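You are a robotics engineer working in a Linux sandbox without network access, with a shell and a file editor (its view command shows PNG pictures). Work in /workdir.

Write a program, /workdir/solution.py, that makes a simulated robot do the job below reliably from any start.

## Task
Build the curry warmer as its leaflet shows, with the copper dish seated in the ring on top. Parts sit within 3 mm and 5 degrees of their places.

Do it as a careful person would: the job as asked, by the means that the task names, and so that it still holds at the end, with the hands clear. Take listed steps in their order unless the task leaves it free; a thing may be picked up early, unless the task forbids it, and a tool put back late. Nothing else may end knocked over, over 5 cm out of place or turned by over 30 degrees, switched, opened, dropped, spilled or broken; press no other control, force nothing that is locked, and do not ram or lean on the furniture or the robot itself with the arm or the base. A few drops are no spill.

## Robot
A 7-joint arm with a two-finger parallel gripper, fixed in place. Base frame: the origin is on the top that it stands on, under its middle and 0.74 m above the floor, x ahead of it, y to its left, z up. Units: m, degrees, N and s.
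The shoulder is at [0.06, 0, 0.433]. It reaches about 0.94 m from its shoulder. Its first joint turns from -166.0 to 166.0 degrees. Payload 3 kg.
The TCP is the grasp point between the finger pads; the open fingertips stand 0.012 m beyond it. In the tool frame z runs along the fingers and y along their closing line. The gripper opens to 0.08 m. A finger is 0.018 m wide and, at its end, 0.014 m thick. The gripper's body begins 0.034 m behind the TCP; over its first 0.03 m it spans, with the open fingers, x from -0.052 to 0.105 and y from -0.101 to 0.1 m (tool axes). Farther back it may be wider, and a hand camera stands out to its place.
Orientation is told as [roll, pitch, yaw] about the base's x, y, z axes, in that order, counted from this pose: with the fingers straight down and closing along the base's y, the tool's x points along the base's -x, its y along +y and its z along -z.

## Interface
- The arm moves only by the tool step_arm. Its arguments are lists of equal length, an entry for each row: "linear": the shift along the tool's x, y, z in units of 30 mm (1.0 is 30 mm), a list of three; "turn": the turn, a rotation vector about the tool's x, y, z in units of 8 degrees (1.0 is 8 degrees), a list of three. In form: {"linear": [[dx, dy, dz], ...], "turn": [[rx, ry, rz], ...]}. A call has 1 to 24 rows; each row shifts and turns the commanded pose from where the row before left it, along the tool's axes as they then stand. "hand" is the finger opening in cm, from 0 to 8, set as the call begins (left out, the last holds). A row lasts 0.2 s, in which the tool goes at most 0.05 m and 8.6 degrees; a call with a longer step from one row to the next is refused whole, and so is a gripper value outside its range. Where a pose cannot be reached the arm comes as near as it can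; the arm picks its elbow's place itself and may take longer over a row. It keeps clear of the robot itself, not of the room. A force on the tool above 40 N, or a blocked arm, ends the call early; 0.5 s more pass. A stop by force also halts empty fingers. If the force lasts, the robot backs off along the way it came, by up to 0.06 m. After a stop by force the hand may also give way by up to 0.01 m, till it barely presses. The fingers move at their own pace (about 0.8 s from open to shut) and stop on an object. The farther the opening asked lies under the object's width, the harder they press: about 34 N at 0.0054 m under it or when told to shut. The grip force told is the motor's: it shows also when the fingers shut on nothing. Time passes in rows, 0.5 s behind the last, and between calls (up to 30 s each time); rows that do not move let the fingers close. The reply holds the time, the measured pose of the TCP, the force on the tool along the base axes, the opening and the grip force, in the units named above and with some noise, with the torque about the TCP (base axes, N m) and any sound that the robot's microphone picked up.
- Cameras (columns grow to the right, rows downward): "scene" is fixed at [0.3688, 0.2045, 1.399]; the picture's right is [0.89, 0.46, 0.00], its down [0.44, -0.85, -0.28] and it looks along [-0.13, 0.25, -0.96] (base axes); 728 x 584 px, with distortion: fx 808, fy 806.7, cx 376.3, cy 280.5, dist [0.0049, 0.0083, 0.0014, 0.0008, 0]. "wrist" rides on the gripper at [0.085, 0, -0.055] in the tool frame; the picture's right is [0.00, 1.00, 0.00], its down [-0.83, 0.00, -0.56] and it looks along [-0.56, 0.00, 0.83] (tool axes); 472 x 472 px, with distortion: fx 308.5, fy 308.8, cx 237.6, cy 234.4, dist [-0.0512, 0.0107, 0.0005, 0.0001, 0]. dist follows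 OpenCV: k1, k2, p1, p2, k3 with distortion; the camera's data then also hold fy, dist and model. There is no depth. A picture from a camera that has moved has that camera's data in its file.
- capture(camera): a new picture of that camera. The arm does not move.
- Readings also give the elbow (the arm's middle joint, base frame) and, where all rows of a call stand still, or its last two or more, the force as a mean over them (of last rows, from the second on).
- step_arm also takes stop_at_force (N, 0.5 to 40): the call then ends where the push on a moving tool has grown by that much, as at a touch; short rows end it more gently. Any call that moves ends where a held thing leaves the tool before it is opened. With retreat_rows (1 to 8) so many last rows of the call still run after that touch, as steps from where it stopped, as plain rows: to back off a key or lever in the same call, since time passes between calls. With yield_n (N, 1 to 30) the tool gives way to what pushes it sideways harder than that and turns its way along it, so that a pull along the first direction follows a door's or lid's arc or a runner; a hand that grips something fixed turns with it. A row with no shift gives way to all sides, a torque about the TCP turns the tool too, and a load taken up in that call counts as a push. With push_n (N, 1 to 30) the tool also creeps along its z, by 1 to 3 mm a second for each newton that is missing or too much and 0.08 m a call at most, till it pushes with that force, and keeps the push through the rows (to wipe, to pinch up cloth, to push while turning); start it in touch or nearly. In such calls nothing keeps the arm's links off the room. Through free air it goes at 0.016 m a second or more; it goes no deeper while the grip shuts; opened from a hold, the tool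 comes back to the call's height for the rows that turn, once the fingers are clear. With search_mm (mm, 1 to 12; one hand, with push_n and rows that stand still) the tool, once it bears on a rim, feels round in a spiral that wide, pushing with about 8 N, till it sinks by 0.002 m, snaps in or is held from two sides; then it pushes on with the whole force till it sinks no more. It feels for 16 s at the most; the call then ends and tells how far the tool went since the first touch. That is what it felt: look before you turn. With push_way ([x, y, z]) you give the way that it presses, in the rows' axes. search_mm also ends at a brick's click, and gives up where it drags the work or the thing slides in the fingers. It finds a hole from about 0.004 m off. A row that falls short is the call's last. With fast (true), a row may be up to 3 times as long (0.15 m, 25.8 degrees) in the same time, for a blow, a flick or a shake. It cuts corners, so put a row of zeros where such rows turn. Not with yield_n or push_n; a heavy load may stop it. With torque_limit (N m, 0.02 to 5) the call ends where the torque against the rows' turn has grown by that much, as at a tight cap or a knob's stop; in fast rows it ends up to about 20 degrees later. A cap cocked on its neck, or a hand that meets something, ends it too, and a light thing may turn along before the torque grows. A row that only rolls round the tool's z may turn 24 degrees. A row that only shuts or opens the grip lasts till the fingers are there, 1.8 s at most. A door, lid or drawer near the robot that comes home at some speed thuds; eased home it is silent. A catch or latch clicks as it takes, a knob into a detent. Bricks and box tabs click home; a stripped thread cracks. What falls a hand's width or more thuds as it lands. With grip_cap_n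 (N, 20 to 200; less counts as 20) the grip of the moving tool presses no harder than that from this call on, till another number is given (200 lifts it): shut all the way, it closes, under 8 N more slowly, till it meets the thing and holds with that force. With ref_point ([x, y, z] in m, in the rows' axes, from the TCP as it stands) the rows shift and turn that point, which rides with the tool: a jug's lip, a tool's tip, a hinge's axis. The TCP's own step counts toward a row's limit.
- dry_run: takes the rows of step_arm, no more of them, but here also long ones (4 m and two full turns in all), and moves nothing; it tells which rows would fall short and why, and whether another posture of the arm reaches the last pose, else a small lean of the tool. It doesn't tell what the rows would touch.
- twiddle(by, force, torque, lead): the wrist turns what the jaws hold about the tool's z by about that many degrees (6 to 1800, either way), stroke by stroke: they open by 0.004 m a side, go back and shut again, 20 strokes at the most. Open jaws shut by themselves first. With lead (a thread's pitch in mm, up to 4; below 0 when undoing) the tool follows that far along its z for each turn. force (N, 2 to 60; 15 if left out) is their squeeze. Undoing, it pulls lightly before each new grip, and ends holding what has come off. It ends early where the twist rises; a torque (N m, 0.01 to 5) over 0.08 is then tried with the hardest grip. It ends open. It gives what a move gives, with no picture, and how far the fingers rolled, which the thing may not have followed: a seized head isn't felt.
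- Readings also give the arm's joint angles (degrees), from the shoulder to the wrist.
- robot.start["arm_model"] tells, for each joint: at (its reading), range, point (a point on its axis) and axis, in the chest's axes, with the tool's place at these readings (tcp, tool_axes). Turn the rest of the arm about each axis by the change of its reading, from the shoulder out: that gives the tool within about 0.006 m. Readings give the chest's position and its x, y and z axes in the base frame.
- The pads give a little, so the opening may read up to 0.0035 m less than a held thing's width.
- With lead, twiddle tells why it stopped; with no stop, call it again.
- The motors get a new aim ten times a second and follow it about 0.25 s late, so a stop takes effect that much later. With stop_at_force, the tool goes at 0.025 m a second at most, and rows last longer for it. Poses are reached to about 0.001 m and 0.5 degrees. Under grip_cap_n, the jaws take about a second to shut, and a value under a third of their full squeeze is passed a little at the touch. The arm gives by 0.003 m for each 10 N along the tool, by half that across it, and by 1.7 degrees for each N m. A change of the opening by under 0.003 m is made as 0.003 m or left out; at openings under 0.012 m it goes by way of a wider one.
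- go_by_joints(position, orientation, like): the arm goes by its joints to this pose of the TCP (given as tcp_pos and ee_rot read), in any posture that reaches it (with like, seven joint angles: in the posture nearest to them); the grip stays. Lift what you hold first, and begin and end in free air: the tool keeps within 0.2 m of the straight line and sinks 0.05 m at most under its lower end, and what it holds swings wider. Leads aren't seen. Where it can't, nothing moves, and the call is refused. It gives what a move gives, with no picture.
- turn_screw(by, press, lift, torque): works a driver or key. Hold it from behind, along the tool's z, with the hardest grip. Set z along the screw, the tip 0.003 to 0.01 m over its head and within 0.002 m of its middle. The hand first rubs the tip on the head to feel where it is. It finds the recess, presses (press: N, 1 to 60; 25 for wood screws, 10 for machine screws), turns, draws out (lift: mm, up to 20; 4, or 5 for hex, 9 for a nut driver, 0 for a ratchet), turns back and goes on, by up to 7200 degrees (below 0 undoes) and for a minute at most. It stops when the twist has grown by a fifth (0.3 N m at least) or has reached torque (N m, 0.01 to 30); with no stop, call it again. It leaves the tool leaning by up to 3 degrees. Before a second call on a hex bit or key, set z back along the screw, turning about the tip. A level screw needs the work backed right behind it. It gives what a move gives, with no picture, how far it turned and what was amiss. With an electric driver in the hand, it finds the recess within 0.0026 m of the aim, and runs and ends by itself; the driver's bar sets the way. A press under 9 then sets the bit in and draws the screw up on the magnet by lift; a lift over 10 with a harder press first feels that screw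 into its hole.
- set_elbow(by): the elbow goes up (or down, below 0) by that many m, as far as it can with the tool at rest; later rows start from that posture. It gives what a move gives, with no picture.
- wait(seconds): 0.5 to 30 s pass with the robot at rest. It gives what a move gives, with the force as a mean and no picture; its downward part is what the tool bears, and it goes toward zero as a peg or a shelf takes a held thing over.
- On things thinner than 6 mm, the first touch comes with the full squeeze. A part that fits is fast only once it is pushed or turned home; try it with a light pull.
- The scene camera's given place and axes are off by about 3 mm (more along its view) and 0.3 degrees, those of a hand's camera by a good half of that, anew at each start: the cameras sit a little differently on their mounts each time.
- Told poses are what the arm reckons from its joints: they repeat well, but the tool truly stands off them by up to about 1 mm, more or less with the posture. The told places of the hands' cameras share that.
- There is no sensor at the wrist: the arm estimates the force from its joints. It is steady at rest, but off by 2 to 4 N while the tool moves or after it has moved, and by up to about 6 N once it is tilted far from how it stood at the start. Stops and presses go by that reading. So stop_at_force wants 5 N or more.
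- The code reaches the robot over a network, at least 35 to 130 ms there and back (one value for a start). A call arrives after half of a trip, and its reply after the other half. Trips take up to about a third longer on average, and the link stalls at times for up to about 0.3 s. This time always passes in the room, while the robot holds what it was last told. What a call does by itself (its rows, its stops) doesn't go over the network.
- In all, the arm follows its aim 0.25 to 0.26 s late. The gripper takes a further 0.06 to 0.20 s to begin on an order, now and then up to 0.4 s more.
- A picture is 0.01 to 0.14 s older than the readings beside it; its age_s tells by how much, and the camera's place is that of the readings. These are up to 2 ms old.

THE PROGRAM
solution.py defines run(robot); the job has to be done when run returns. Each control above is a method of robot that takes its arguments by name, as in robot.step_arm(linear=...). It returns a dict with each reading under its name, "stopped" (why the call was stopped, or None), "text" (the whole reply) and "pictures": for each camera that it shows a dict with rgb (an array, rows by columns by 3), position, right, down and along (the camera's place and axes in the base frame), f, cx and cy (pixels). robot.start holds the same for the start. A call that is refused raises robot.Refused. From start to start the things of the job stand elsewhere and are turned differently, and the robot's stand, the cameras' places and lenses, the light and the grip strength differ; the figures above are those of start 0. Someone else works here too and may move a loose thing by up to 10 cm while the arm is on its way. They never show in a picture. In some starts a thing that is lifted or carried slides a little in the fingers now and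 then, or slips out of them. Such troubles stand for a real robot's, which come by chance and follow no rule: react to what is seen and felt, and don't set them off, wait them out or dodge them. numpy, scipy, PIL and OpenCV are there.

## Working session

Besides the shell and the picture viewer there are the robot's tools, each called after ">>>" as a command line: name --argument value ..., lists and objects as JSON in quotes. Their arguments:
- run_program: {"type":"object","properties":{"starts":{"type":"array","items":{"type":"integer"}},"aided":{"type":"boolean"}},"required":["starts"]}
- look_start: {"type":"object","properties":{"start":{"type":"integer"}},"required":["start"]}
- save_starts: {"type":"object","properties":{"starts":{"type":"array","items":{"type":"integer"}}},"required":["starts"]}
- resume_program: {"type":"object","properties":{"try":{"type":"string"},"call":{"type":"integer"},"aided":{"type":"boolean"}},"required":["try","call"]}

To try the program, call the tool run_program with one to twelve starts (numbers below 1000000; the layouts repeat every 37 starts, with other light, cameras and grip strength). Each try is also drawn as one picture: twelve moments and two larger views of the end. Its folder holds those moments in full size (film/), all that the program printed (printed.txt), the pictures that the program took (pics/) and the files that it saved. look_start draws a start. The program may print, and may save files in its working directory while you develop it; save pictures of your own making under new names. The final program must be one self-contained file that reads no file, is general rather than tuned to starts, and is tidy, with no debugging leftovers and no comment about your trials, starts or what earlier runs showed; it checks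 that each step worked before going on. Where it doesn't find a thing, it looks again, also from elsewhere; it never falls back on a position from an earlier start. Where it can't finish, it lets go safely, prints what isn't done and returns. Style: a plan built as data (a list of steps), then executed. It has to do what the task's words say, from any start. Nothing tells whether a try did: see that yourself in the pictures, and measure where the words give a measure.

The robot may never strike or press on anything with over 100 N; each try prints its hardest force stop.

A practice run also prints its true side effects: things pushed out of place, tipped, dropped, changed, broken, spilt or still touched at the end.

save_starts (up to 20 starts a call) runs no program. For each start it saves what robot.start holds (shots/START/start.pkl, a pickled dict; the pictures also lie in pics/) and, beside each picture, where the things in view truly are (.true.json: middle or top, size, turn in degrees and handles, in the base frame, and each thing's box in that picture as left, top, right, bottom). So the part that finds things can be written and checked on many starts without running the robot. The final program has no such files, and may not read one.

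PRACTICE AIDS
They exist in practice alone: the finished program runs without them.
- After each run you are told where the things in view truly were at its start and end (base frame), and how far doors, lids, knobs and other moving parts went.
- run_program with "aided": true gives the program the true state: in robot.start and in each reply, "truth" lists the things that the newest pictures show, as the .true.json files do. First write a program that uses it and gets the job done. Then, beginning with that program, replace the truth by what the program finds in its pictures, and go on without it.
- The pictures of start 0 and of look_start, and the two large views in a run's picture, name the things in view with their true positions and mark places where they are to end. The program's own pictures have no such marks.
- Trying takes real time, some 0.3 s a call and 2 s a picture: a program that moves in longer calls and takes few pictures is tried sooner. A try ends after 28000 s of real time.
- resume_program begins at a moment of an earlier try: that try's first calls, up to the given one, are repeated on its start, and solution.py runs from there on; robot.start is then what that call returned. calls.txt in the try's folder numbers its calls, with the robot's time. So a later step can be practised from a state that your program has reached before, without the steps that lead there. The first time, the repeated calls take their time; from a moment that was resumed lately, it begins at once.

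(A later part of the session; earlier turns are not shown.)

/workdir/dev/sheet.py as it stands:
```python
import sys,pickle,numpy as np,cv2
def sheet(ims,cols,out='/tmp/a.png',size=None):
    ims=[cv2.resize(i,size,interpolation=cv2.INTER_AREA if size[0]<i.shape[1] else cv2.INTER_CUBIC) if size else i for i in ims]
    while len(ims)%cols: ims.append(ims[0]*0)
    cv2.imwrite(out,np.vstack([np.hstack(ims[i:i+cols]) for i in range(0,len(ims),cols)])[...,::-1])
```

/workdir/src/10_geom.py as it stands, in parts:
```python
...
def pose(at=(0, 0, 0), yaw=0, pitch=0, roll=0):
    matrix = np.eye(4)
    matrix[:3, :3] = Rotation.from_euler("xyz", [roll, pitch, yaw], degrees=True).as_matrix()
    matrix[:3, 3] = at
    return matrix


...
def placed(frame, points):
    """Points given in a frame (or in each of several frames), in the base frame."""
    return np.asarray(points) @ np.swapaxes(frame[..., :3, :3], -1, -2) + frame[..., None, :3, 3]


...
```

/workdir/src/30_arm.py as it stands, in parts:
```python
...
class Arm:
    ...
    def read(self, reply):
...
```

```bash
cd /workdir && grep -n -B14 -A6 "passed its limit at 54" runs/010_start5/log.txt | head -40 | cut -c1-260; echo; grep -n -B10 -A3 "passed its limit at 40" runs/010_start10/log.txt | head -20 | cut -c1-260
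```

```text
89-  #79 step_arm 5  [0.169, 0.4955, 0.0418] [-0.2, 0.0, 48.2] F [0.4, -0.6, -1.6] 0.0365 19.9 [77, 42, 0, 128, -1, 10, 30] 84.8  
90-  #80 wait   [0.169, 0.4955, 0.0416] [-0.2, -0.1, 48.2] F [0.4, -0.6, -1.7] 0.0365 20.3 [77, 42, 0, 128, -1, 10, 30] 85.8  
91-  #81 PIC 25 wrist see
92-  #82 dry every row is in reach
93-  #83 step_arm 18  [0.4248, 0.4366, 0.0664] [-0.2, -0.1, 2.0] F [0.6, 1.2, -1.3] 0.0365 19.5 [58, 43, -6, 117, 12, 20, 40] 90.1  
94-  #84 wait   [0.4247, 0.4356, 0.0665] [-0.2, -0.2, 2.1] F [0.6, 1.6, -0.8] 0.0365 19.9 [58, 43, -6, 118, 12, 20, 40] 91.1  
95-  #85 PIC 26 wrist see
96-  #86 step_arm 1  [0.4252, 0.437, 0.0499] [-0.2, -0.2, 2.1] F [0.2, 0.6, -1.0] 0.0365 19.9 [57, 46, -6, 116, 12, 19, 40] 91.9  
97-  #87 wait   [0.4249, 0.4367, 0.0497] [-0.2, -0.2, 2.1] F [0.0, 0.7, -1.3] 0.0365 19.7 [57, 46, -6, 116, 12, 19, 40] 93.0  
98-  #88 PIC 27 wrist see
99-  #89 PIC 28 scene see
100-in hand [0.0003 0.0002 0.0003] 0.0
101-  #90 step_arm 2  [0.4254, 0.4368, 0.0394] [-0.2, -0.2, 2.1] F [0.7, 0.1, -0.2] 0.0365 19.6 [57, 47, -5, 115, 12, 18, 40] 94.1  
102-  #91 wait   [0.4252, 0.4368, 0.0394] [-0.2, -0.2, 2.1] F [0.7, 0.2, -0.3] 0.0365 19.5 [57, 47, -5, 115, 12, 18, 40] 95.1  
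103:  #92 step_arm 9 {'stop_at_force': 6} [0.425, 0.4363, 0.0306] [-0.2, -0.2, 2.1] F [0.6, -0.8, -1.5] 0.0365 19.8 [57, 49, -5, 115, 12, 17, 40] 96.9 stopped in row 7: the force on the tool passed its limit at 54 N (the readings are from af 
104-  #93 wait   [0.4251, 0.4364, 0.0306] [-0.2, -0.2, 2.1] F [0.8, -0.6, -2.0] 0.0365 19.1 [57, 49, -5, 115, 12, 17, 40] 98.0  
105:TROUBLE stopped in row 7: the force on the tool passed its limit at 54 N (the readings are from after the stop); the commanded pose is now the measured one
106-  #94 PIC 29 wrist see
107-MOVED tealight [0.425 0.437 0.033] [0.425 0.436 0.013] 1.0
108-  #95 PIC 30 scene see
109-  #96 step_arm 1 {'hand': 5.2} [0.4251, 0.4365, 0.0307] [-0.2, -0.2, 2.1] F [1.0, -0.2, -2.4] 0.0514 0.1 [57, 49, -5, 115, 12, 17, 40] 99.2  
110-  #97 wait   [0.4251, 0.4364, 0.0307] [-0.2, -0.2, 2.1] F [0.7, -0.4, -2.0] 0.0514 0.1 [57, 49, -5, 115, 12, 17, 40] 100.3  
111-  #98 step_arm 3  [0.4245, 0.4357, 0.1202] [-0.2, -0.2, 2.1] F [3.5, 0.5, -0.3] 0.0514 0.0 [59, 35, -8, 121, 10, 24, 41] 101.5  

50-  #44 step_arm 18  [0.6543, 0.1422, 0.0676] [-0.2, 0.2, 41.7] F [3.0, 0.5, -0.1] 0.0367 18.6 [12, 47, 2, 108, -3, 25, -26] 49.1  
51-  #45 wait   [0.6543, 0.1422, 0.0675] [-0.2, 0.3, 41.6] F [2.7, 0.2, 0.0] 0.0367 18.4 [12, 47, 2, 108, -3, 25, -26] 50.2  
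52-  #46 PIC 16 wrist see
53-  #47 step_arm 1  [0.6549, 0.1419, 0.0494] [-0.1, -0.4, 41.7] F [-0.2, -0.8, -0.5] 0.0367 18.3 [11, 50, 2, 107, -3, 23, -26] 51.0  
54-  #48 wait   [0.6546, 0.1417, 0.049] [0.0, -0.5, 41.6] F [0.0, -1.4, -0.7] 0.0367 18.2 [11, 50, 2, 107, -3, 23, -26] 52.0  
55-  #49 PIC 17 wrist see
56-  #50 PIC 18 scene see
57-in hand [-0.0006 -0.0005 -0.    ] 0.0
58-  #51 step_arm 1  [0.6528, 0.1414, 0.04] [0.0, -0.5, 41.7] F [-0.1, -1.0, 0.1] 0.0367 18.1 [11, 51, 2, 107, -3, 22, -26] 52.9  
59-  #52 wait   [0.6526, 0.1414, 0.04] [0.0, -0.5, 41.7] F [-0.1, -0.9, 0.0] 0.0367 18.1 [11, 51, 2, 107, -3, 22, -26] 54.0  
60:  #53 step_arm 9 {'stop_at_force': 6} [0.6536, 0.1416, 0.0304] [0.0, -0.5, 41.6] F [0.7, -1.4, 0.6] 0.0367 18.1 [11, 52, 2, 106, -3, 22, -26] 55.9 stopped in row 7: the force on the tool passed its limit at 40 N (the readings are from af 
61-  #54 wait   [0.6536, 0.1417, 0.0304] [0.0, -0.5, 41.7] F [1.0, -1.2, -0.1] 0.0367 19.1 [11, 52, 2, 106, -3, 22, -26] 56.9  
62:TROUBLE stopped in row 7: the force on the tool passed its limit at 40 N (the readings are from after the stop); the commanded pose is now the measured one
63-  #55 PIC 19 wrist see
64-MOVED tealight [0.654 0.142 0.032] [0.653 0.142 0.013] 0.0
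65-  #56 PIC 20 scene see
```

```bash
cd /workdir && awk '/STEP top ring/,/STEP copper/' runs/010_start36/log.txt | cut -c1-220; awk '/STEP post 1/,/STEP post 2/' runs/010_start19/log.txt | cut -c1-220 | head -40
```

```text
STEP top ring
costs [0.     0.2271 0.0104 0.2455 0.0184 1.1874] [0.1288 0.3371 0.4687 0.7104 1.0607 2.1416]
  #266 go_by_joints   [0.3238, 0.4025, 0.1199] [0.1, 0.2, 89.8] F [-0.6, 2.6, 1.6] 0.0799 0.1 [56, 27, 1, 138, -1, 15, -32] 285.8  
  #267 wait   [0.3239, 0.4025, 0.12] [0.1, 0.1, 89.7] F [-0.6, 2.6, 1.6] 0.0799 0.0 [56, 27, 1, 138, -1, 15, -32] 286.9  
  #268 dry every row is in reach
  #269 step_arm 1 {'hand': 8.0} [0.3238, 0.4025, 0.12] [0.1, 0.1, 89.7] F [-0.6, 2.6, 1.6] 0.0799 0.1 [56, 27, 1, 138, -1, 15, -32] 287.9  
  #270 wait   [0.3238, 0.4025, 0.12] [0.1, 0.1, 89.7] F [-0.5, 2.6, 1.6] 0.0799 0.1 [56, 27, 1, 138, -1, 15, -32] 289.1  
  #271 PIC 72 wrist see
  #272 step_arm 1 {'hand': 4.0} [0.3239, 0.4025, 0.12] [0.1, 0.1, 90.2] F [-0.9, 2.6, 1.8] 0.0401 0.0 [56, 27, 1, 138, -1, 15, -32] 290.4  
  #273 wait   [0.3238, 0.4025, 0.12] [0.1, 0.1, 90.2] F [-0.9, 2.6, 1.8] 0.0401 0.2 [56, 27, 1, 138, -1, 15, -32] 291.6  
  #274 step_arm 2  [0.3238, 0.4017, 0.0581] [0.0, 0.1, 89.8] F [0.0, 1.5, 0.4] 0.0401 0.0 [56, 37, 0, 134, -2, 8, -32] 292.6  
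  #275 wait   [0.3239, 0.4017, 0.0585] [0.0, 0.1, 89.7] F [0.1, 1.6, 0.4] 0.0401 0.1 [56, 37, 0, 135, -2, 8, -32] 293.8  
  #276 PIC 73 wrist see
  #277 step_arm 11 {'stop_at_force': 10} [0.3245, 0.4017, 0.0169] [0.0, 0.1, 90.2] F [0.2, 1.9, 3.7] 0.0401 0.1 [56, 45, 0, 131, -2, 5, -32] 296.8  
  #278 wait   [0.3246, 0.4018, 0.0173] [0.0, 0.1, 90.2] F [0.1, 1.9, 3.8] 0.0401 0.0 [56, 44, 0, 131, -2, 5, -32] 298.0  
  #279 step_arm 1 {'hand': 0} [0.3246, 0.4018, 0.0172] [0.0, 0.1, 90.2] F [0.2, 1.5, 4.2] 0.0247 20.1 [56, 44, 0, 131, -2, 5, -32] 299.0  
  #280 wait   [0.3246, 0.4019, 0.0172] [0.1, 0.1, 90.2] F [1.1, 2.2, 2.0] 0.0247 20.5 [56, 44, 0, 131, -2, 5, -32] 300.2  
  #281 PIC 74 wrist see
  #282 step_arm 5  [0.3244, 0.4013, 0.0424] [-0.1, -0.2, 90.2] F [0.6, 1.6, -1.5] 0.0245 20.2 [56, 40, 0, 133, -3, 6, -32] 302.0  
  #283 wait   [0.3243, 0.4013, 0.0423] [-0.1, -0.2, 90.2] F [0.6, 1.7, -1.6] 0.0245 19.9 [56, 40, 0, 133, -3, 6, -32] 303.1  
  #284 PIC 75 wrist see
  #285 dry every row is in reach
  #286 step_arm 16  [0.2597, 0.2712, 0.1141] [-0.1, 0.1, 2.1] F [2.3, 2.3, -1.5] 0.0245 19.8 [62, 19, 0, 161, 35, 0, 25] 307.5  
  #287 wait   [0.2598, 0.2714, 0.1138] [0.1, 0.1, 2.1] F [1.4, 1.5, -0.8] 0.0245 20.0 [61, 19, 1, 161, 35, 0, 25] 308.6  
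  #288 PIC 76 wrist see
MOVED ring [0.2619 0.2078 0.1111] [0.262 0.208 0.1  ] 3.0
  #289 step_arm 1  [0.2593, 0.2709, 0.1007] [0.1, 0.1, 2.1] F [-0.7, 0.3, 2.0] 0.0245 20.1 [57, 22, 5, 160, 36, -3, 24] 309.6  
  #290 wait   [0.2593, 0.2708, 0.1009] [0.1, 0.1, 2.1] F [-0.8, 0.4, 2.0] 0.0245 20.0 [57, 22, 5, 160, 36, -3, 24] 310.8  
  #291 PIC 77 wrist see
MOVED ring [0.2615 0.2074 0.0977] [0.262 0.207 0.087] 3.0
  #292 PIC 78 scene see
in hand [-0.0005  0.0005 -0.0107] 3.0
  #293 step_arm 1  [0.2597, 0.2701, 0.1025] [0.1, 0.1, 2.1] F [-1.4, 1.5, 0.7] 0.0245 20.2 [57, 22, 4, 160, 36, -3, 24] 311.9  
  #294 wait   [0.2597, 0.2702, 0.1025] [0.1, 0.1, 2.1] F [-1.3, 1.5, 0.7] 0.0245 19.7 [57, 22, 4, 160, 36, -3, 24] 313.1  
  #295 step_arm 10 {'stop_at_force': 6} [0.2594, 0.2704, 0.0918] [0.1, 0.1, 2.1] F [0.1, 0.8, -0.6] 0.0245 19.6 [55, 24, 7, 160, 36, -5, 23] 315.4 stopped in row 8: the force on the tool changed by as much as was asked; 
  #296 wait   [0.2595, 0.2707, 0.0915] [0.1, 0.1, 2.1] F [0.7, 0.7, -0.6] 0.0245 19.9 [55, 24, 7, 160, 36, -5, 23] 316.6  
depth 0.0006
  #297 PIC 79 wrist see
MOVED ring [0.262 0.207 0.077] [0.262 0.207 0.084] 1.0
  #298 step_arm 1 {'hand': 4.0} [0.2595, 0.2707, 0.0915] [0.1, 0.1, 2.1] F [0.1, 1.0, 1.6] 0.0403 0.1 [55, 24, 7, 160, 36, -5, 23] 317.9  
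  #299 wait   [0.2595, 0.2706, 0.0915] [0.1, 0.1, 2.1] F [0.2, 1.0, 1.7] 0.0403 0.1 [55, 24, 7, 160, 36, -5, 23] 319.1  
  #300 step_arm 3  [0.2591, 0.2704, 0.1415] [0.1, 0.1, 2.1] F [0.6, 1.9, 0.6] 0.0403 0.2 [72, 12, -11, 164, 30, 5, 30] 320.3  
  #301 step_arm 1 {'hand': 8.0} [0.2592, 0.2707, 0.1416] [0.1, 0.1, 2.1] F [0.6, 2.0, 0.6] 0.0799 0.1 [72, 12, -11, 164, 30, 5, 30] 321.6  
  #302 wait   [0.2592, 0.2706, 0.1416] [0.1, 0.1, 2.1] F [0.6, 2.0, 0.6] 0.0799 0.1 [72, 12, -11, 164, 30, 5, 30] 322.8  
  #303 PIC 80 wrist see
MOVED ring [0.262 0.207 0.084] [0.261 0.207 0.076] 0.0
  #304 PIC 81 scene see
STEP copper dish
STEP post 1
costs [2.234e-01 2.246e-01 2.248e-01 2.249e-01 1.000e-04 5.400e-03 8.400e-03
 2.520e-02 3.170e-02 2.865e-01 2.885e-01 7.370e-02] [0.2234 0.2246 0.2248 0.2249 0.2504 0.2557 0.2587 0.2755 0.282  0.2865
 0.2885 0.324 ]
  #102 go_by_joints   [0.2747, 0.244, 0.1197] [-0.1, -0.1, 47.2] F [-0.1, -4.3, 1.9] 0.0799 0.0 [49, 16, 0, 166, -1, -2, 2] 102.7  
  #103 wait   [0.2748, 0.2439, 0.1197] [-0.1, 0.0, 47.3] F [-0.2, -4.3, 2.0] 0.0799 0.0 [49, 16, 0, 166, -1, -2, 2] 103.8  
  #104 dry every row is in reach
  #105 step_arm 1 {'hand': 8.0} [0.2748, 0.2439, 0.1197] [-0.1, 0.0, 47.3] F [-0.2, -4.2, 1.9] 0.0799 0.1 [49, 16, 0, 166, -1, -2, 2] 104.7  
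  #106 wait   [0.2748, 0.2439, 0.1197] [-0.1, 0.0, 47.3] F [-0.2, -4.2, 2.0] 0.0799 0.0 [49, 16, 0, 166, -1, -2, 2] 105.8  
  #107 PIC 32 wrist see
  #108 step_arm 1 {'hand': 2.8000000000000003} [0.2748, 0.2439, 0.1196] [-0.1, 0.0, 46.8] F [-0.6, -4.3, 2.0] 0.0281 0.1 [49, 16, 0, 166, 0, -2, 2] 107.3  
  #109 wait   [0.2748, 0.2439, 0.1196] [-0.1, 0.0, 46.8] F [-0.6, -4.2, 2.0] 0.0281 0.0 [49, 16, 0, 166, 0, -2, 2] 108.4  
  #110 step_arm 1  [0.2748, 0.2442, 0.1043] [-0.1, 0.0, 47.3] F [-1.5, -2.8, 3.2] 0.0281 0.1 [49, 20, 0, 164, -1, -5, 2] 109.2  
  #111 wait   [0.2748, 0.2443, 0.1042] [-0.1, 0.0, 47.3] F [-1.5, -2.9, 3.1] 0.0281 0.1 [49, 20, 0, 164, -1, -5, 2] 110.4  
  #112 PIC 33 wrist see
  #113 step_arm 11 {'stop_at_force': 10} [0.2751, 0.2447, 0.0633] [0.0, 0.0, 46.8] F [0.0, 0.4, 2.6] 0.0281 0.0 [49, 31, 0, 161, 0, -11, 2] 113.3  
  #114 wait   [0.2751, 0.2446, 0.0635] [0.0, 0.0, 46.8] F [0.0, 0.4, 2.5] 0.0281 0.1 [49, 31, 0, 161, 0, -11, 2] 114.4  
  #115 step_arm 1 {'hand': 0} [0.275, 0.2446, 0.0635] [0.0, 0.0, 46.8] F [-0.1, 0.4, 2.5] 0.0135 21.3 [49, 31, 0, 161, 0, -11, 2] 115.6  
  #116 wait   [0.275, 0.2446, 0.0635] [0.0, 0.0, 46.8] F [0.0, 0.2, 2.6] 0.0135 21.4 [49, 31, 0, 161, 0, -11, 2] 116.7  
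  #117 PIC 34 wrist see
  #118 step_arm 5  [0.2749, 0.2444, 0.0883] [-0.1, 0.0, 46.8] F [-1.2, -0.3, 0.7] 0.0135 21.6 [49, 24, 0, 163, 0, -8, 2] 118.5  
  #119 wait   [0.2749, 0.2444, 0.0882] [-0.1, 0.0, 46.8] F [-1.2, -0.1, 0.7] 0.0135 20.9 [49, 24, 0, 163, 0, -8, 2] 119.5  
  #120 PIC 35 wrist see
  #121 dry every row is in reach
  #122 step_arm 17  [0.4006, 0.2756, 0.1027] [0.5, 0.1, 49.9] F [0.7, -2.2, 1.6] 0.0 16.4 [35, 27, 2, 145, -4, 8, -8] 122.2 stopped in row 10: the held thing left the tool; the commanded pose is now the measured on 
TROUBLE the part has left the fingers
  #123 wait   [0.4005, 0.2755, 0.1026] [0.4, -0.1, 49.9] F [0.6, -1.9, 1.5] 0.0 16.4 [36, 27, 2, 145, -4, 8, -8] 123.3  
  #124 PIC 36 wrist see
  #125 PIC 37 scene see
MOVED post [0.275 0.244 0.072] [0.291 0.154 0.007] 90.0
  #126 step_arm 1 {'hand': 2.8000000000000003} [0.4005, 0.2755, 0.1026] [0.4, -0.1, 49.9] F [0.6, -1.9, 1.5] 0.0281 0.0 [36, 27, 2, 145, -4, 8, -8] 124.7  
  #127 wait   [0.4005, 0.2755, 0.1026] [0.4, -0.1, 49.9] F [0.6, -1.9, 1.5] 0.0281 0.1 [36, 27, 2, 145, -4, 8, -8] 125.8  
  #128 step_arm 1  [0.4003, 0.2757, 0.1227] [0.4, -0.1, 49.9] F [-1.1, -0.9, 1.0] 0.0281 0.0 [35, 23, 3, 147, -4, 10, -8] 126.7  
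  #129 wait   [0.4005, 0.2756, 0.1225] [0.4, -0.1, 49.9] F [-1.2, -0.8, 1.1] 0.0281 0.0 [35, 23, 3, 147, -4, 11, -8] 127.8  
  #130 PIC 38 wrist see
MOVED post [0.291 0.154 0.007] [0.259 0.125 0.007] 90.0
  #131 PIC 39 scene see
STEP post 1
costs [0.1088 0.1167 0.1366 0.2019 0.0006 0.0042 0.0133 0.0441 0.0457 0.3067
 0.1066 0.2126] [0.3591 0.367  0.3869 0.4522 0.5012 0.5048 0.514  0.5448 0.5463 0.557
```

```bash
cd /workdir && for d in runs/009* runs/010*; do echo $d $(grep "'hand': 0}" $d/log.txt | sed -E 's/.*\] ([0-9.]+) ([0-9.]+) \[.*/\1:\2/' | tr '\n' ' '); done
cat > dev/show.py <<'E'
import sys,pickle,numpy as np,cv2
sys.path.insert(0,'dev')
from sheet import sheet
def load(run):
    S=pickle.load(open(f'runs/{run}/shots.pkl','rb'))
    for s in S: s['pic']['rgb']=cv2.imdecode(s['pic']['rgb'],1)
    return S
def lab(im,t):
    im=im.copy(); cv2.putText(im,str(t),(5,25),0,.8,(0,255,255),2); return im
if __name__=='__main__':
    S=load(sys.argv[1]); idx=eval(sys.argv[2]); cols=int(sys.argv[3]) if len(sys.argv)>3 else 4; z=int(sys.argv[4]) if len(sys.argv)>4 else 472
    sheet([lab(S[i]['pic']['rgb'],i) for i in idx],cols,size=(z,z))
E
python -c "
import sys; sys.path.insert(0,'dev')
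from show import *
ims=[lab(pickle.load(open(f'shots/{n}/start.pkl','rb'))['pictures']['scene']['rgb'],n) for n in range(20)]
sheet(ims,5,size=(400,320))
"
```

```text
runs/009_start1 0.0367:17.3 0.0367:17.9 0.0367:17.4 0.0134:37.1 0.0141:36.7 0.0134:37.0 0.0134:37.0 0.0244:36.8 0.0029:37.3 0.0029:36.8
runs/009_start2 0.0365:18.5 0.0139:23.9 0.0139:24.0 0.0136:24.2 0.0136:24.1 0.0244:24.4 0.0029:23.7
runs/010_start10 0.0367:18.3 0.0365:16.8 0.0367:17.7 0.0135:28.4 0.0135:27.8 0.0135:27.7 0.0135:28.2 0.0245:27.6 0.0029:27.7
runs/010_start14 0.0363:21.0 0.0363:21.5 0.0136:36.2 0.0136:35.9 0.0136:35.7 0.0136:36.3 0.0244:35.4 0.003:35.6
runs/010_start19 0.0363:21.3 0.0363:20.7 0.0135:21.3 0.0135:21.2 0.0139:20.8 0.0248:20.1 0.003:21.1
runs/010_start21 0.0365:16.3 0.0365:17.2 0.0137:41.2 0.0137:40.9 0.0141:40.6 0.0141:41.0 0.0243:41.3 0.003:40.8
runs/010_start36 0.0365:20.8 0.0365:20.0 0.0139:19.7 0.0139:20.0 0.0134:20.0 0.0134:19.9 0.0247:20.1 0.0029:20.4
runs/010_start4 0.0363:21.9 0.0363:21.9 0.0134:21.9 0.0134:22.2 0.0134:22.0 0.0141:22.0 0.0246:22.0 0.0246:21.8 0.0029:22.1
runs/010_start5 0.0365:20.0 0.0365:19.9 0.0365:20.4 0.0134:42.4 0.0141:42.5 0.0134:41.5 0.0134:41.6 0.0244:42.4 0.0029:41.7 0.0029:41.7
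runs/010_start8 0.0365:20.0 0.0364:19.5 0.0134:19.5 0.0134:19.4 0.014:19.7 0.014:20.3 0.0246:20.2 0.0029:20.5
```

View /tmp/a.png

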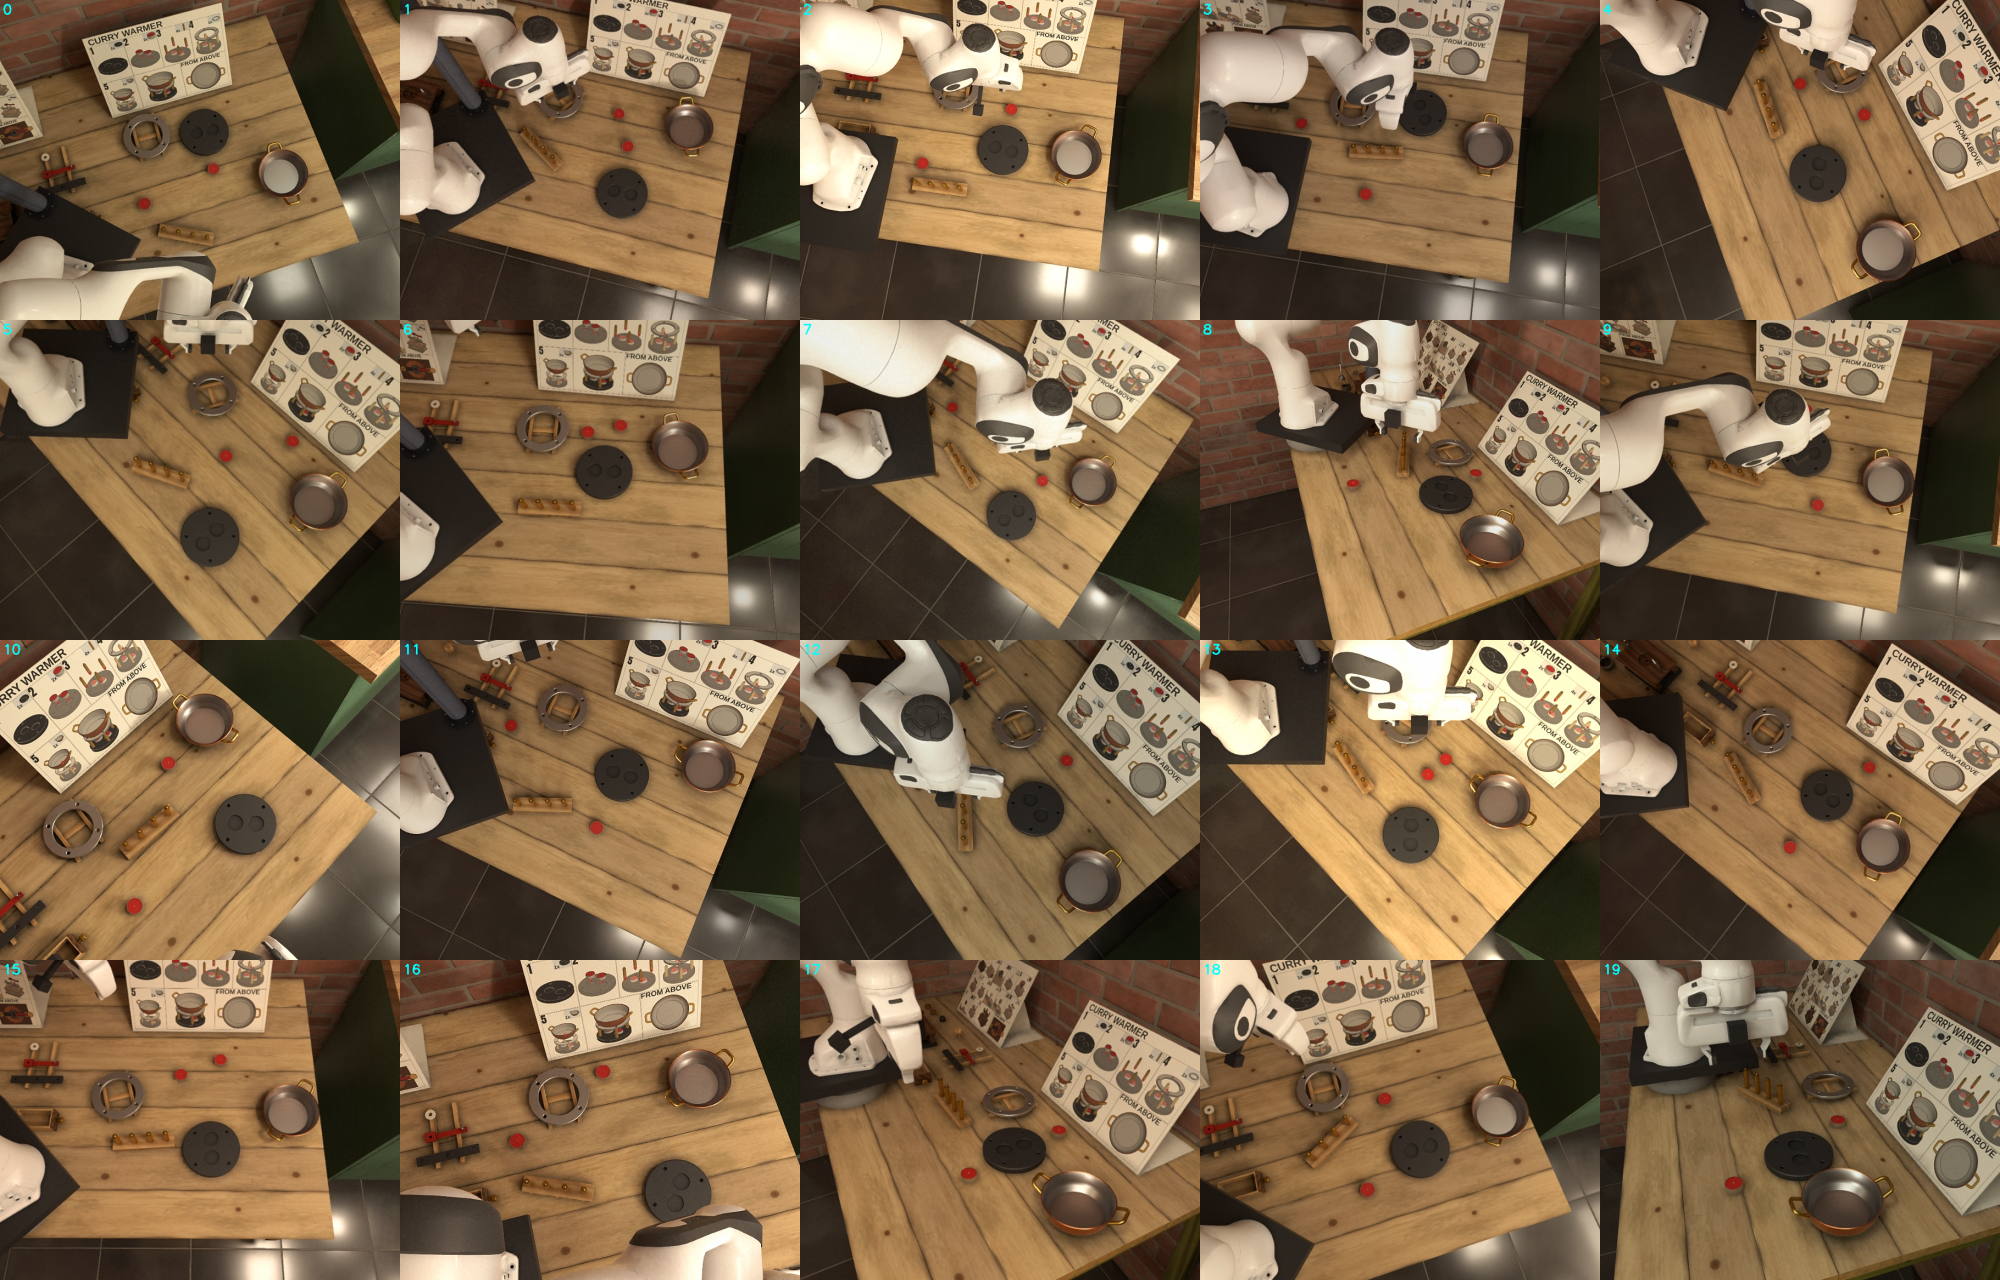

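```bash
cd /workdir && python dev/show.py 010_start36 "[3,5,9,10,12,13,14,17,32,33,34,35,36,37,39,40,69,70,72,73,74,76,77,80,82,83,84,86,87,90,92,93]" 8 250
```

```text
(no output)
```

View /tmp/a.png

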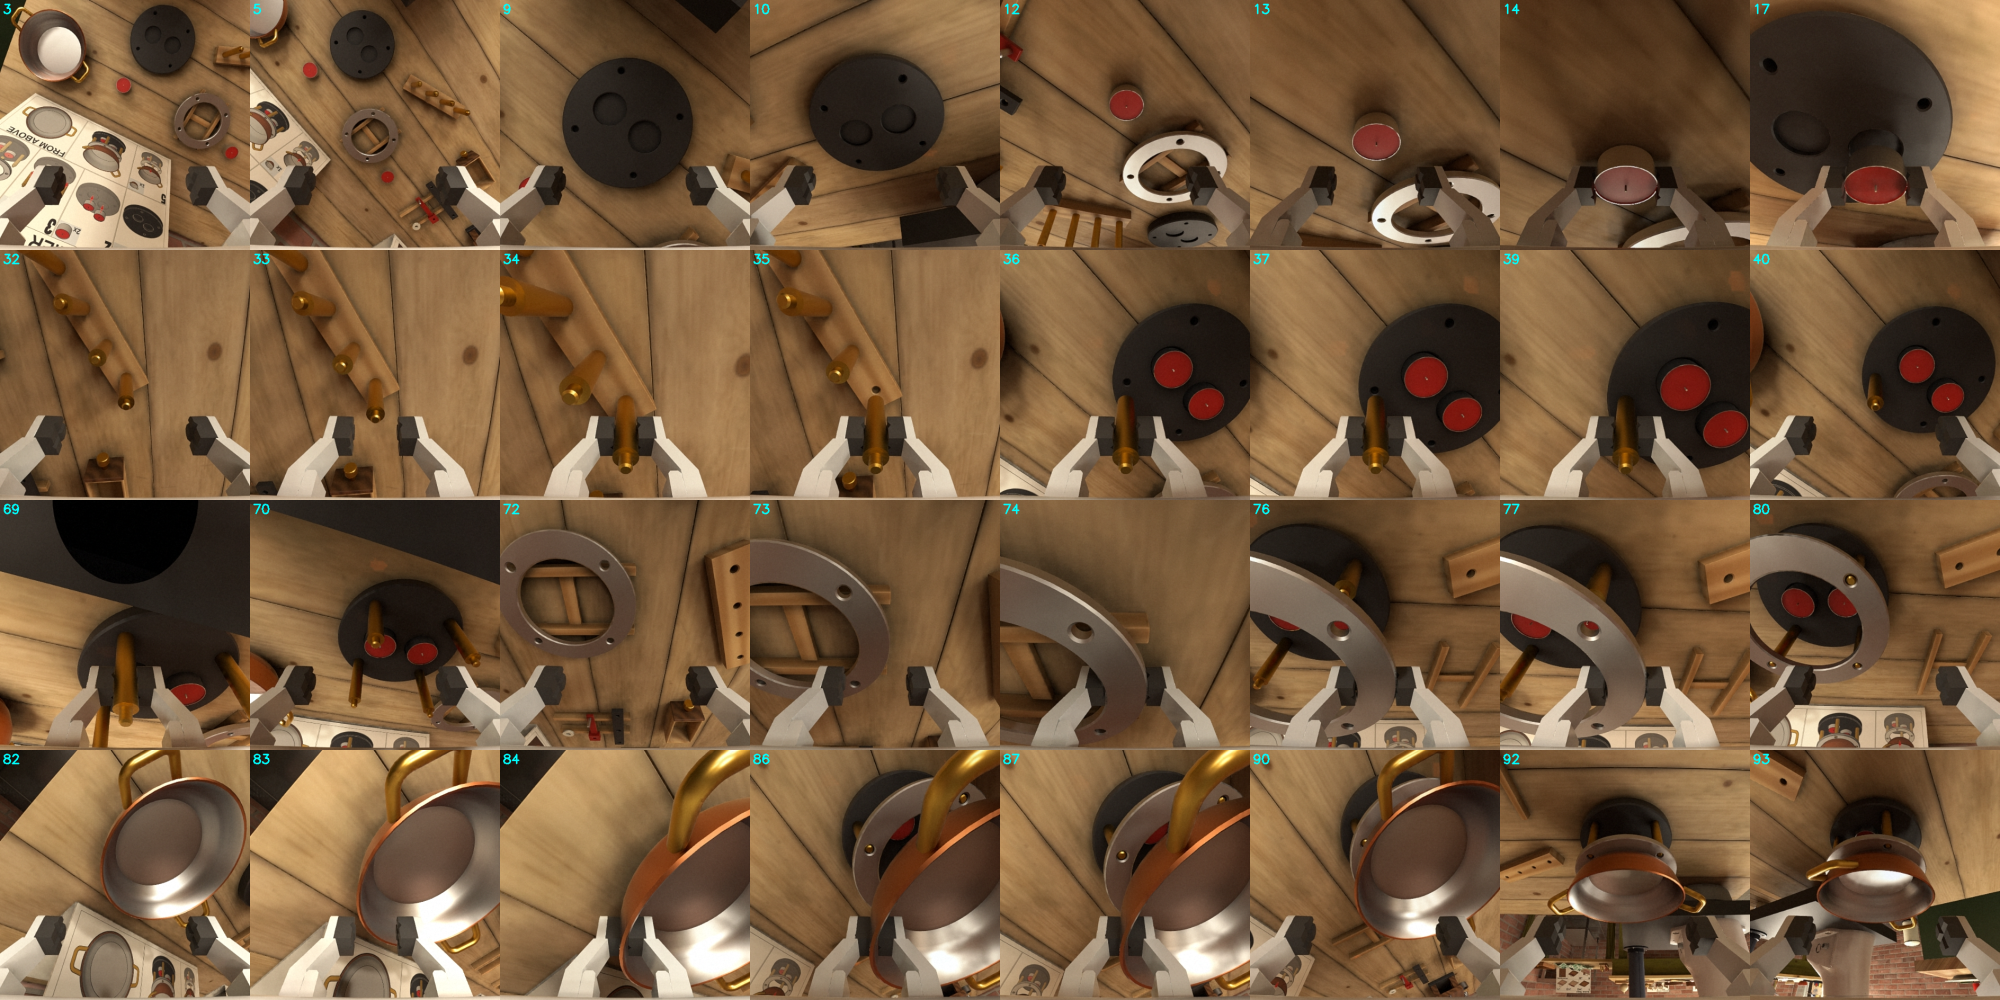

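```bash
cd /workdir && cat dev/t4.py | head -20; cat > /tmp/q.py <<'E'
import sys,json; sys.path.insert(0,'dev')
from show import *
exec(open('src/10_geom.py').read()); exec(open('src/20_space.py').read())
S=load('010_start19')
print({k:(v if k!='rgb' else v.shape) for k,v in S[3]['pic'].items()})
print([t for t in S[3]['truth'] if t['name']=='brass post'][0])
for i in range(36,60):
    p=[t['centre'] for t in S[i]['truth'] if t['name']=='brass post' and t['tilt']>45]
    if p: print(i,p,end=' ')
print()
def wood(rgb):
    f=np.log(cv2.GaussianBlur(rgb.astype(np.float32),(0,0),1)+4); a=f[...,0]-f[...,1]; b=f[...,1]-f[...,2]
    m=(a>.05)&(a<.6)&(b>.3)&(b<.8)&(b>a)&(rgb[...,1]>60)
    return np.median(a[m]),np.median(b[m]),np.median(f[...,1][m]),m.mean()
for cam in ('wrist','scene'):
    w=np.array([wood(s['pic']['rgb']) for s in S if s['cam']==cam]); print(cam,np.percentile(w,[0,10,50,90,100],axis=0).round(2).T.tolist())
out=[]
for n in range(37):
    tr=json.load(open(f'shots/{n}/pics/000_scene.true.json')); tr=tr if isinstance(tr,list) else tr['things']
    st=pickle.load(open(f'shots/{n}/start.pkl','rb'))
    L=[t for t in tr if t['name']=='curry warmer leaflet']
    if not L: out.append((n,None)); continue
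    F=pose([*L[0]['centre'][:2],0],L[0]['yaw']); s=placed(inv(F),[[.06,0,0]])[0]
    out.append((n,round(s[0],2),round(s[1],2),round(L[0]['yaw']),round(st['tcp_pos'][2],2)))
print(' '.join(str(tuple(map(lambda x:x if x is None else float(x),o))) for o in out))
E
python /tmp/q.py
```

```text
from t1 import *
ims=[]
def feat(rgb):
    f=np.log(cv2.GaussianBlur(rgb.astype('f4'),(0,0),.7)+4)
    a=f[...,0]-f[...,1]; b=f[...,1]-f[...,2]
    m=(a>.05)&(a<.6)&(b>.3)&(b<.8)&(b>a)&(f[...,1]>np.log(60))
    a0,b0,l0=np.median(a[m]),np.median(b[m]),np.median(f[...,1][m]); print(round(a0,2),round(b0,2),round(np.exp(l0)),end=' | ')
    return a-a0,b-b0
P=[pickle.load(open(f'../shots/{n}/start.pkl','rb'))['pictures'][c]['rgb'] for n,c in [(2,'scene'),(25,'scene'),(6,'wrist')]]
S=pickle.load(open('../runs/007_start3/shots.pkl','rb'))
for tag,i in (('post3',1),('post5',3),('ring4',0),('dish4',0)):
    P.append([s['pictures']['wrist']['rgb'] for s in S if s['tag']==tag and 'wrist' in s['pictures']][i])
F=[feat(p) for p in P]
cm=lambda x:cv2.applyColorMap(np.clip(128+x*128,0,255).astype('u1'),cv2.COLORMAP_JET)[...,::-1]
sheet(P+[cm(f[0]/.6) for f in F]+[cm(f[1]/.8) for f in F],7,size=(285,270))
print()
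for n in range(37):
    for c in ('scene','wrist'): feat(pickle.load(open(f'../shots/{n}/start.pkl','rb'))['pictures'][c]['rgb'])
print()
for s in S[::3]:
{'position': array([0.4265, 0.1344, 0.4427]), 'right': array([-3.453e-01,  9.385e-01,  5.000e-04]), 'down': array([0.9169, 0.3373, 0.2135]), 'along': array([ 0.2001,  0.0741, -0.977 ]), 'f': 308.5, 'cx': 237.6, 'cy': 234.4, 'fy': 308.8, 'dist': array([-0.0512,  0.0107,  0.0005,  0.0001,  0.    ]), 'model': 'radial', 'age_s': 0.033, 'rgb': (472, 472, 3)}
{'name': 'brass post', 'centre': [0.164, 0.174, 0.047], 'size': [0.014, 0.014, 0.073], 'yaw': 32.0, 'tilt': 0, 'foot_top_z': [0.011, 0.084]}
37 [[0.291, 0.154, 0.007]] 38 [[0.259, 0.125, 0.007]] 39 [[0.259, 0.125, 0.007]] 40 [[0.259, 0.125, 0.007]] 41 [[0.259, 0.125, 0.007]] 42 [[0.259, 0.125, 0.007]] 43 [[0.259, 0.125, 0.007]] 44 [[0.259, 0.125, 0.007]] 45 [[0.259, 0.125, 0.007]] 46 [[0.259, 0.125, 0.007]] 47 [[0.259, 0.125, 0.007]] 48 [[0.259, 0.125, 0.007]] 49 [[0.259, 0.125, 0.007]] 50 [[0.259, 0.125, 0.007]] 51 [[0.259, 0.125, 0.007]] 52 [[0.259, 0.125, 0.007]] 53 [[0.259, 0.125, 0.007]] 54 [[0.259, 0.125, 0.007]] 55 [[0.259, 0.125, 0.007]] 56 [[0.259, 0.125, 0.007]] 57 [[0.259, 0.125, 0.007]] 58 [[0.259, 0.125, 0.007]] 59 [[0.259, 0.125, 0.007]] 
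wrist [[0.22, 0.23, 0.24, 0.25, 0.26], [0.35, 0.38, 0.4, 0.41, 0.42], [4.43, 4.55, 4.65, 4.76, 4.82], [0.12, 0.33, 0.52, 0.66, 0.78]]
scene [[0.21, 0.22, 0.22, 0.22, 0.22], [0.42, 0.42, 0.42, 0.42, 0.42], [4.68, 4.68, 4.7, 4.71, 4.72], [0.37, 0.38, 0.4, 0.41, 0.42]]
(0.0, None) (1.0, None) (2.0, -0.44, -0.51, -91.0, 0.24) (3.0, -0.39, -0.63, 0.0, 0.3) (4.0, -0.45, -0.65, 47.0, 0.27) (5.0, -0.5, -0.61, 45.0, 0.29) (6.0, -0.42, -0.63, 43.0, 0.29) (7.0, -0.4, -0.67, 45.0, 0.27) (8.0, None) (9.0, None) (10.0, None) (11.0, None) (12.0, None) (13.0, -0.53, -0.6, 47.0, 0.32) (14.0, None) (15.0, -0.44, -0.58, -45.0, 0.32) (16.0, None) (17.0, None) (18.0, -0.43, -0.57, -45.0, 0.28) (19.0, None) (20.0, None) (21.0, None) (22.0, -0.55, -0.52, -91.0, 0.31) (23.0, None) (24.0, None) (25.0, None) (26.0, None) (27.0, None) (28.0, None) (29.0, None) (30.0, -0.52, -0.58, -45.0, 0.33) (31.0, None) (32.0, None) (33.0, None) (34.0, -0.46, -0.56, -90.0, 0.31) (35.0, None) (36.0, None)
```

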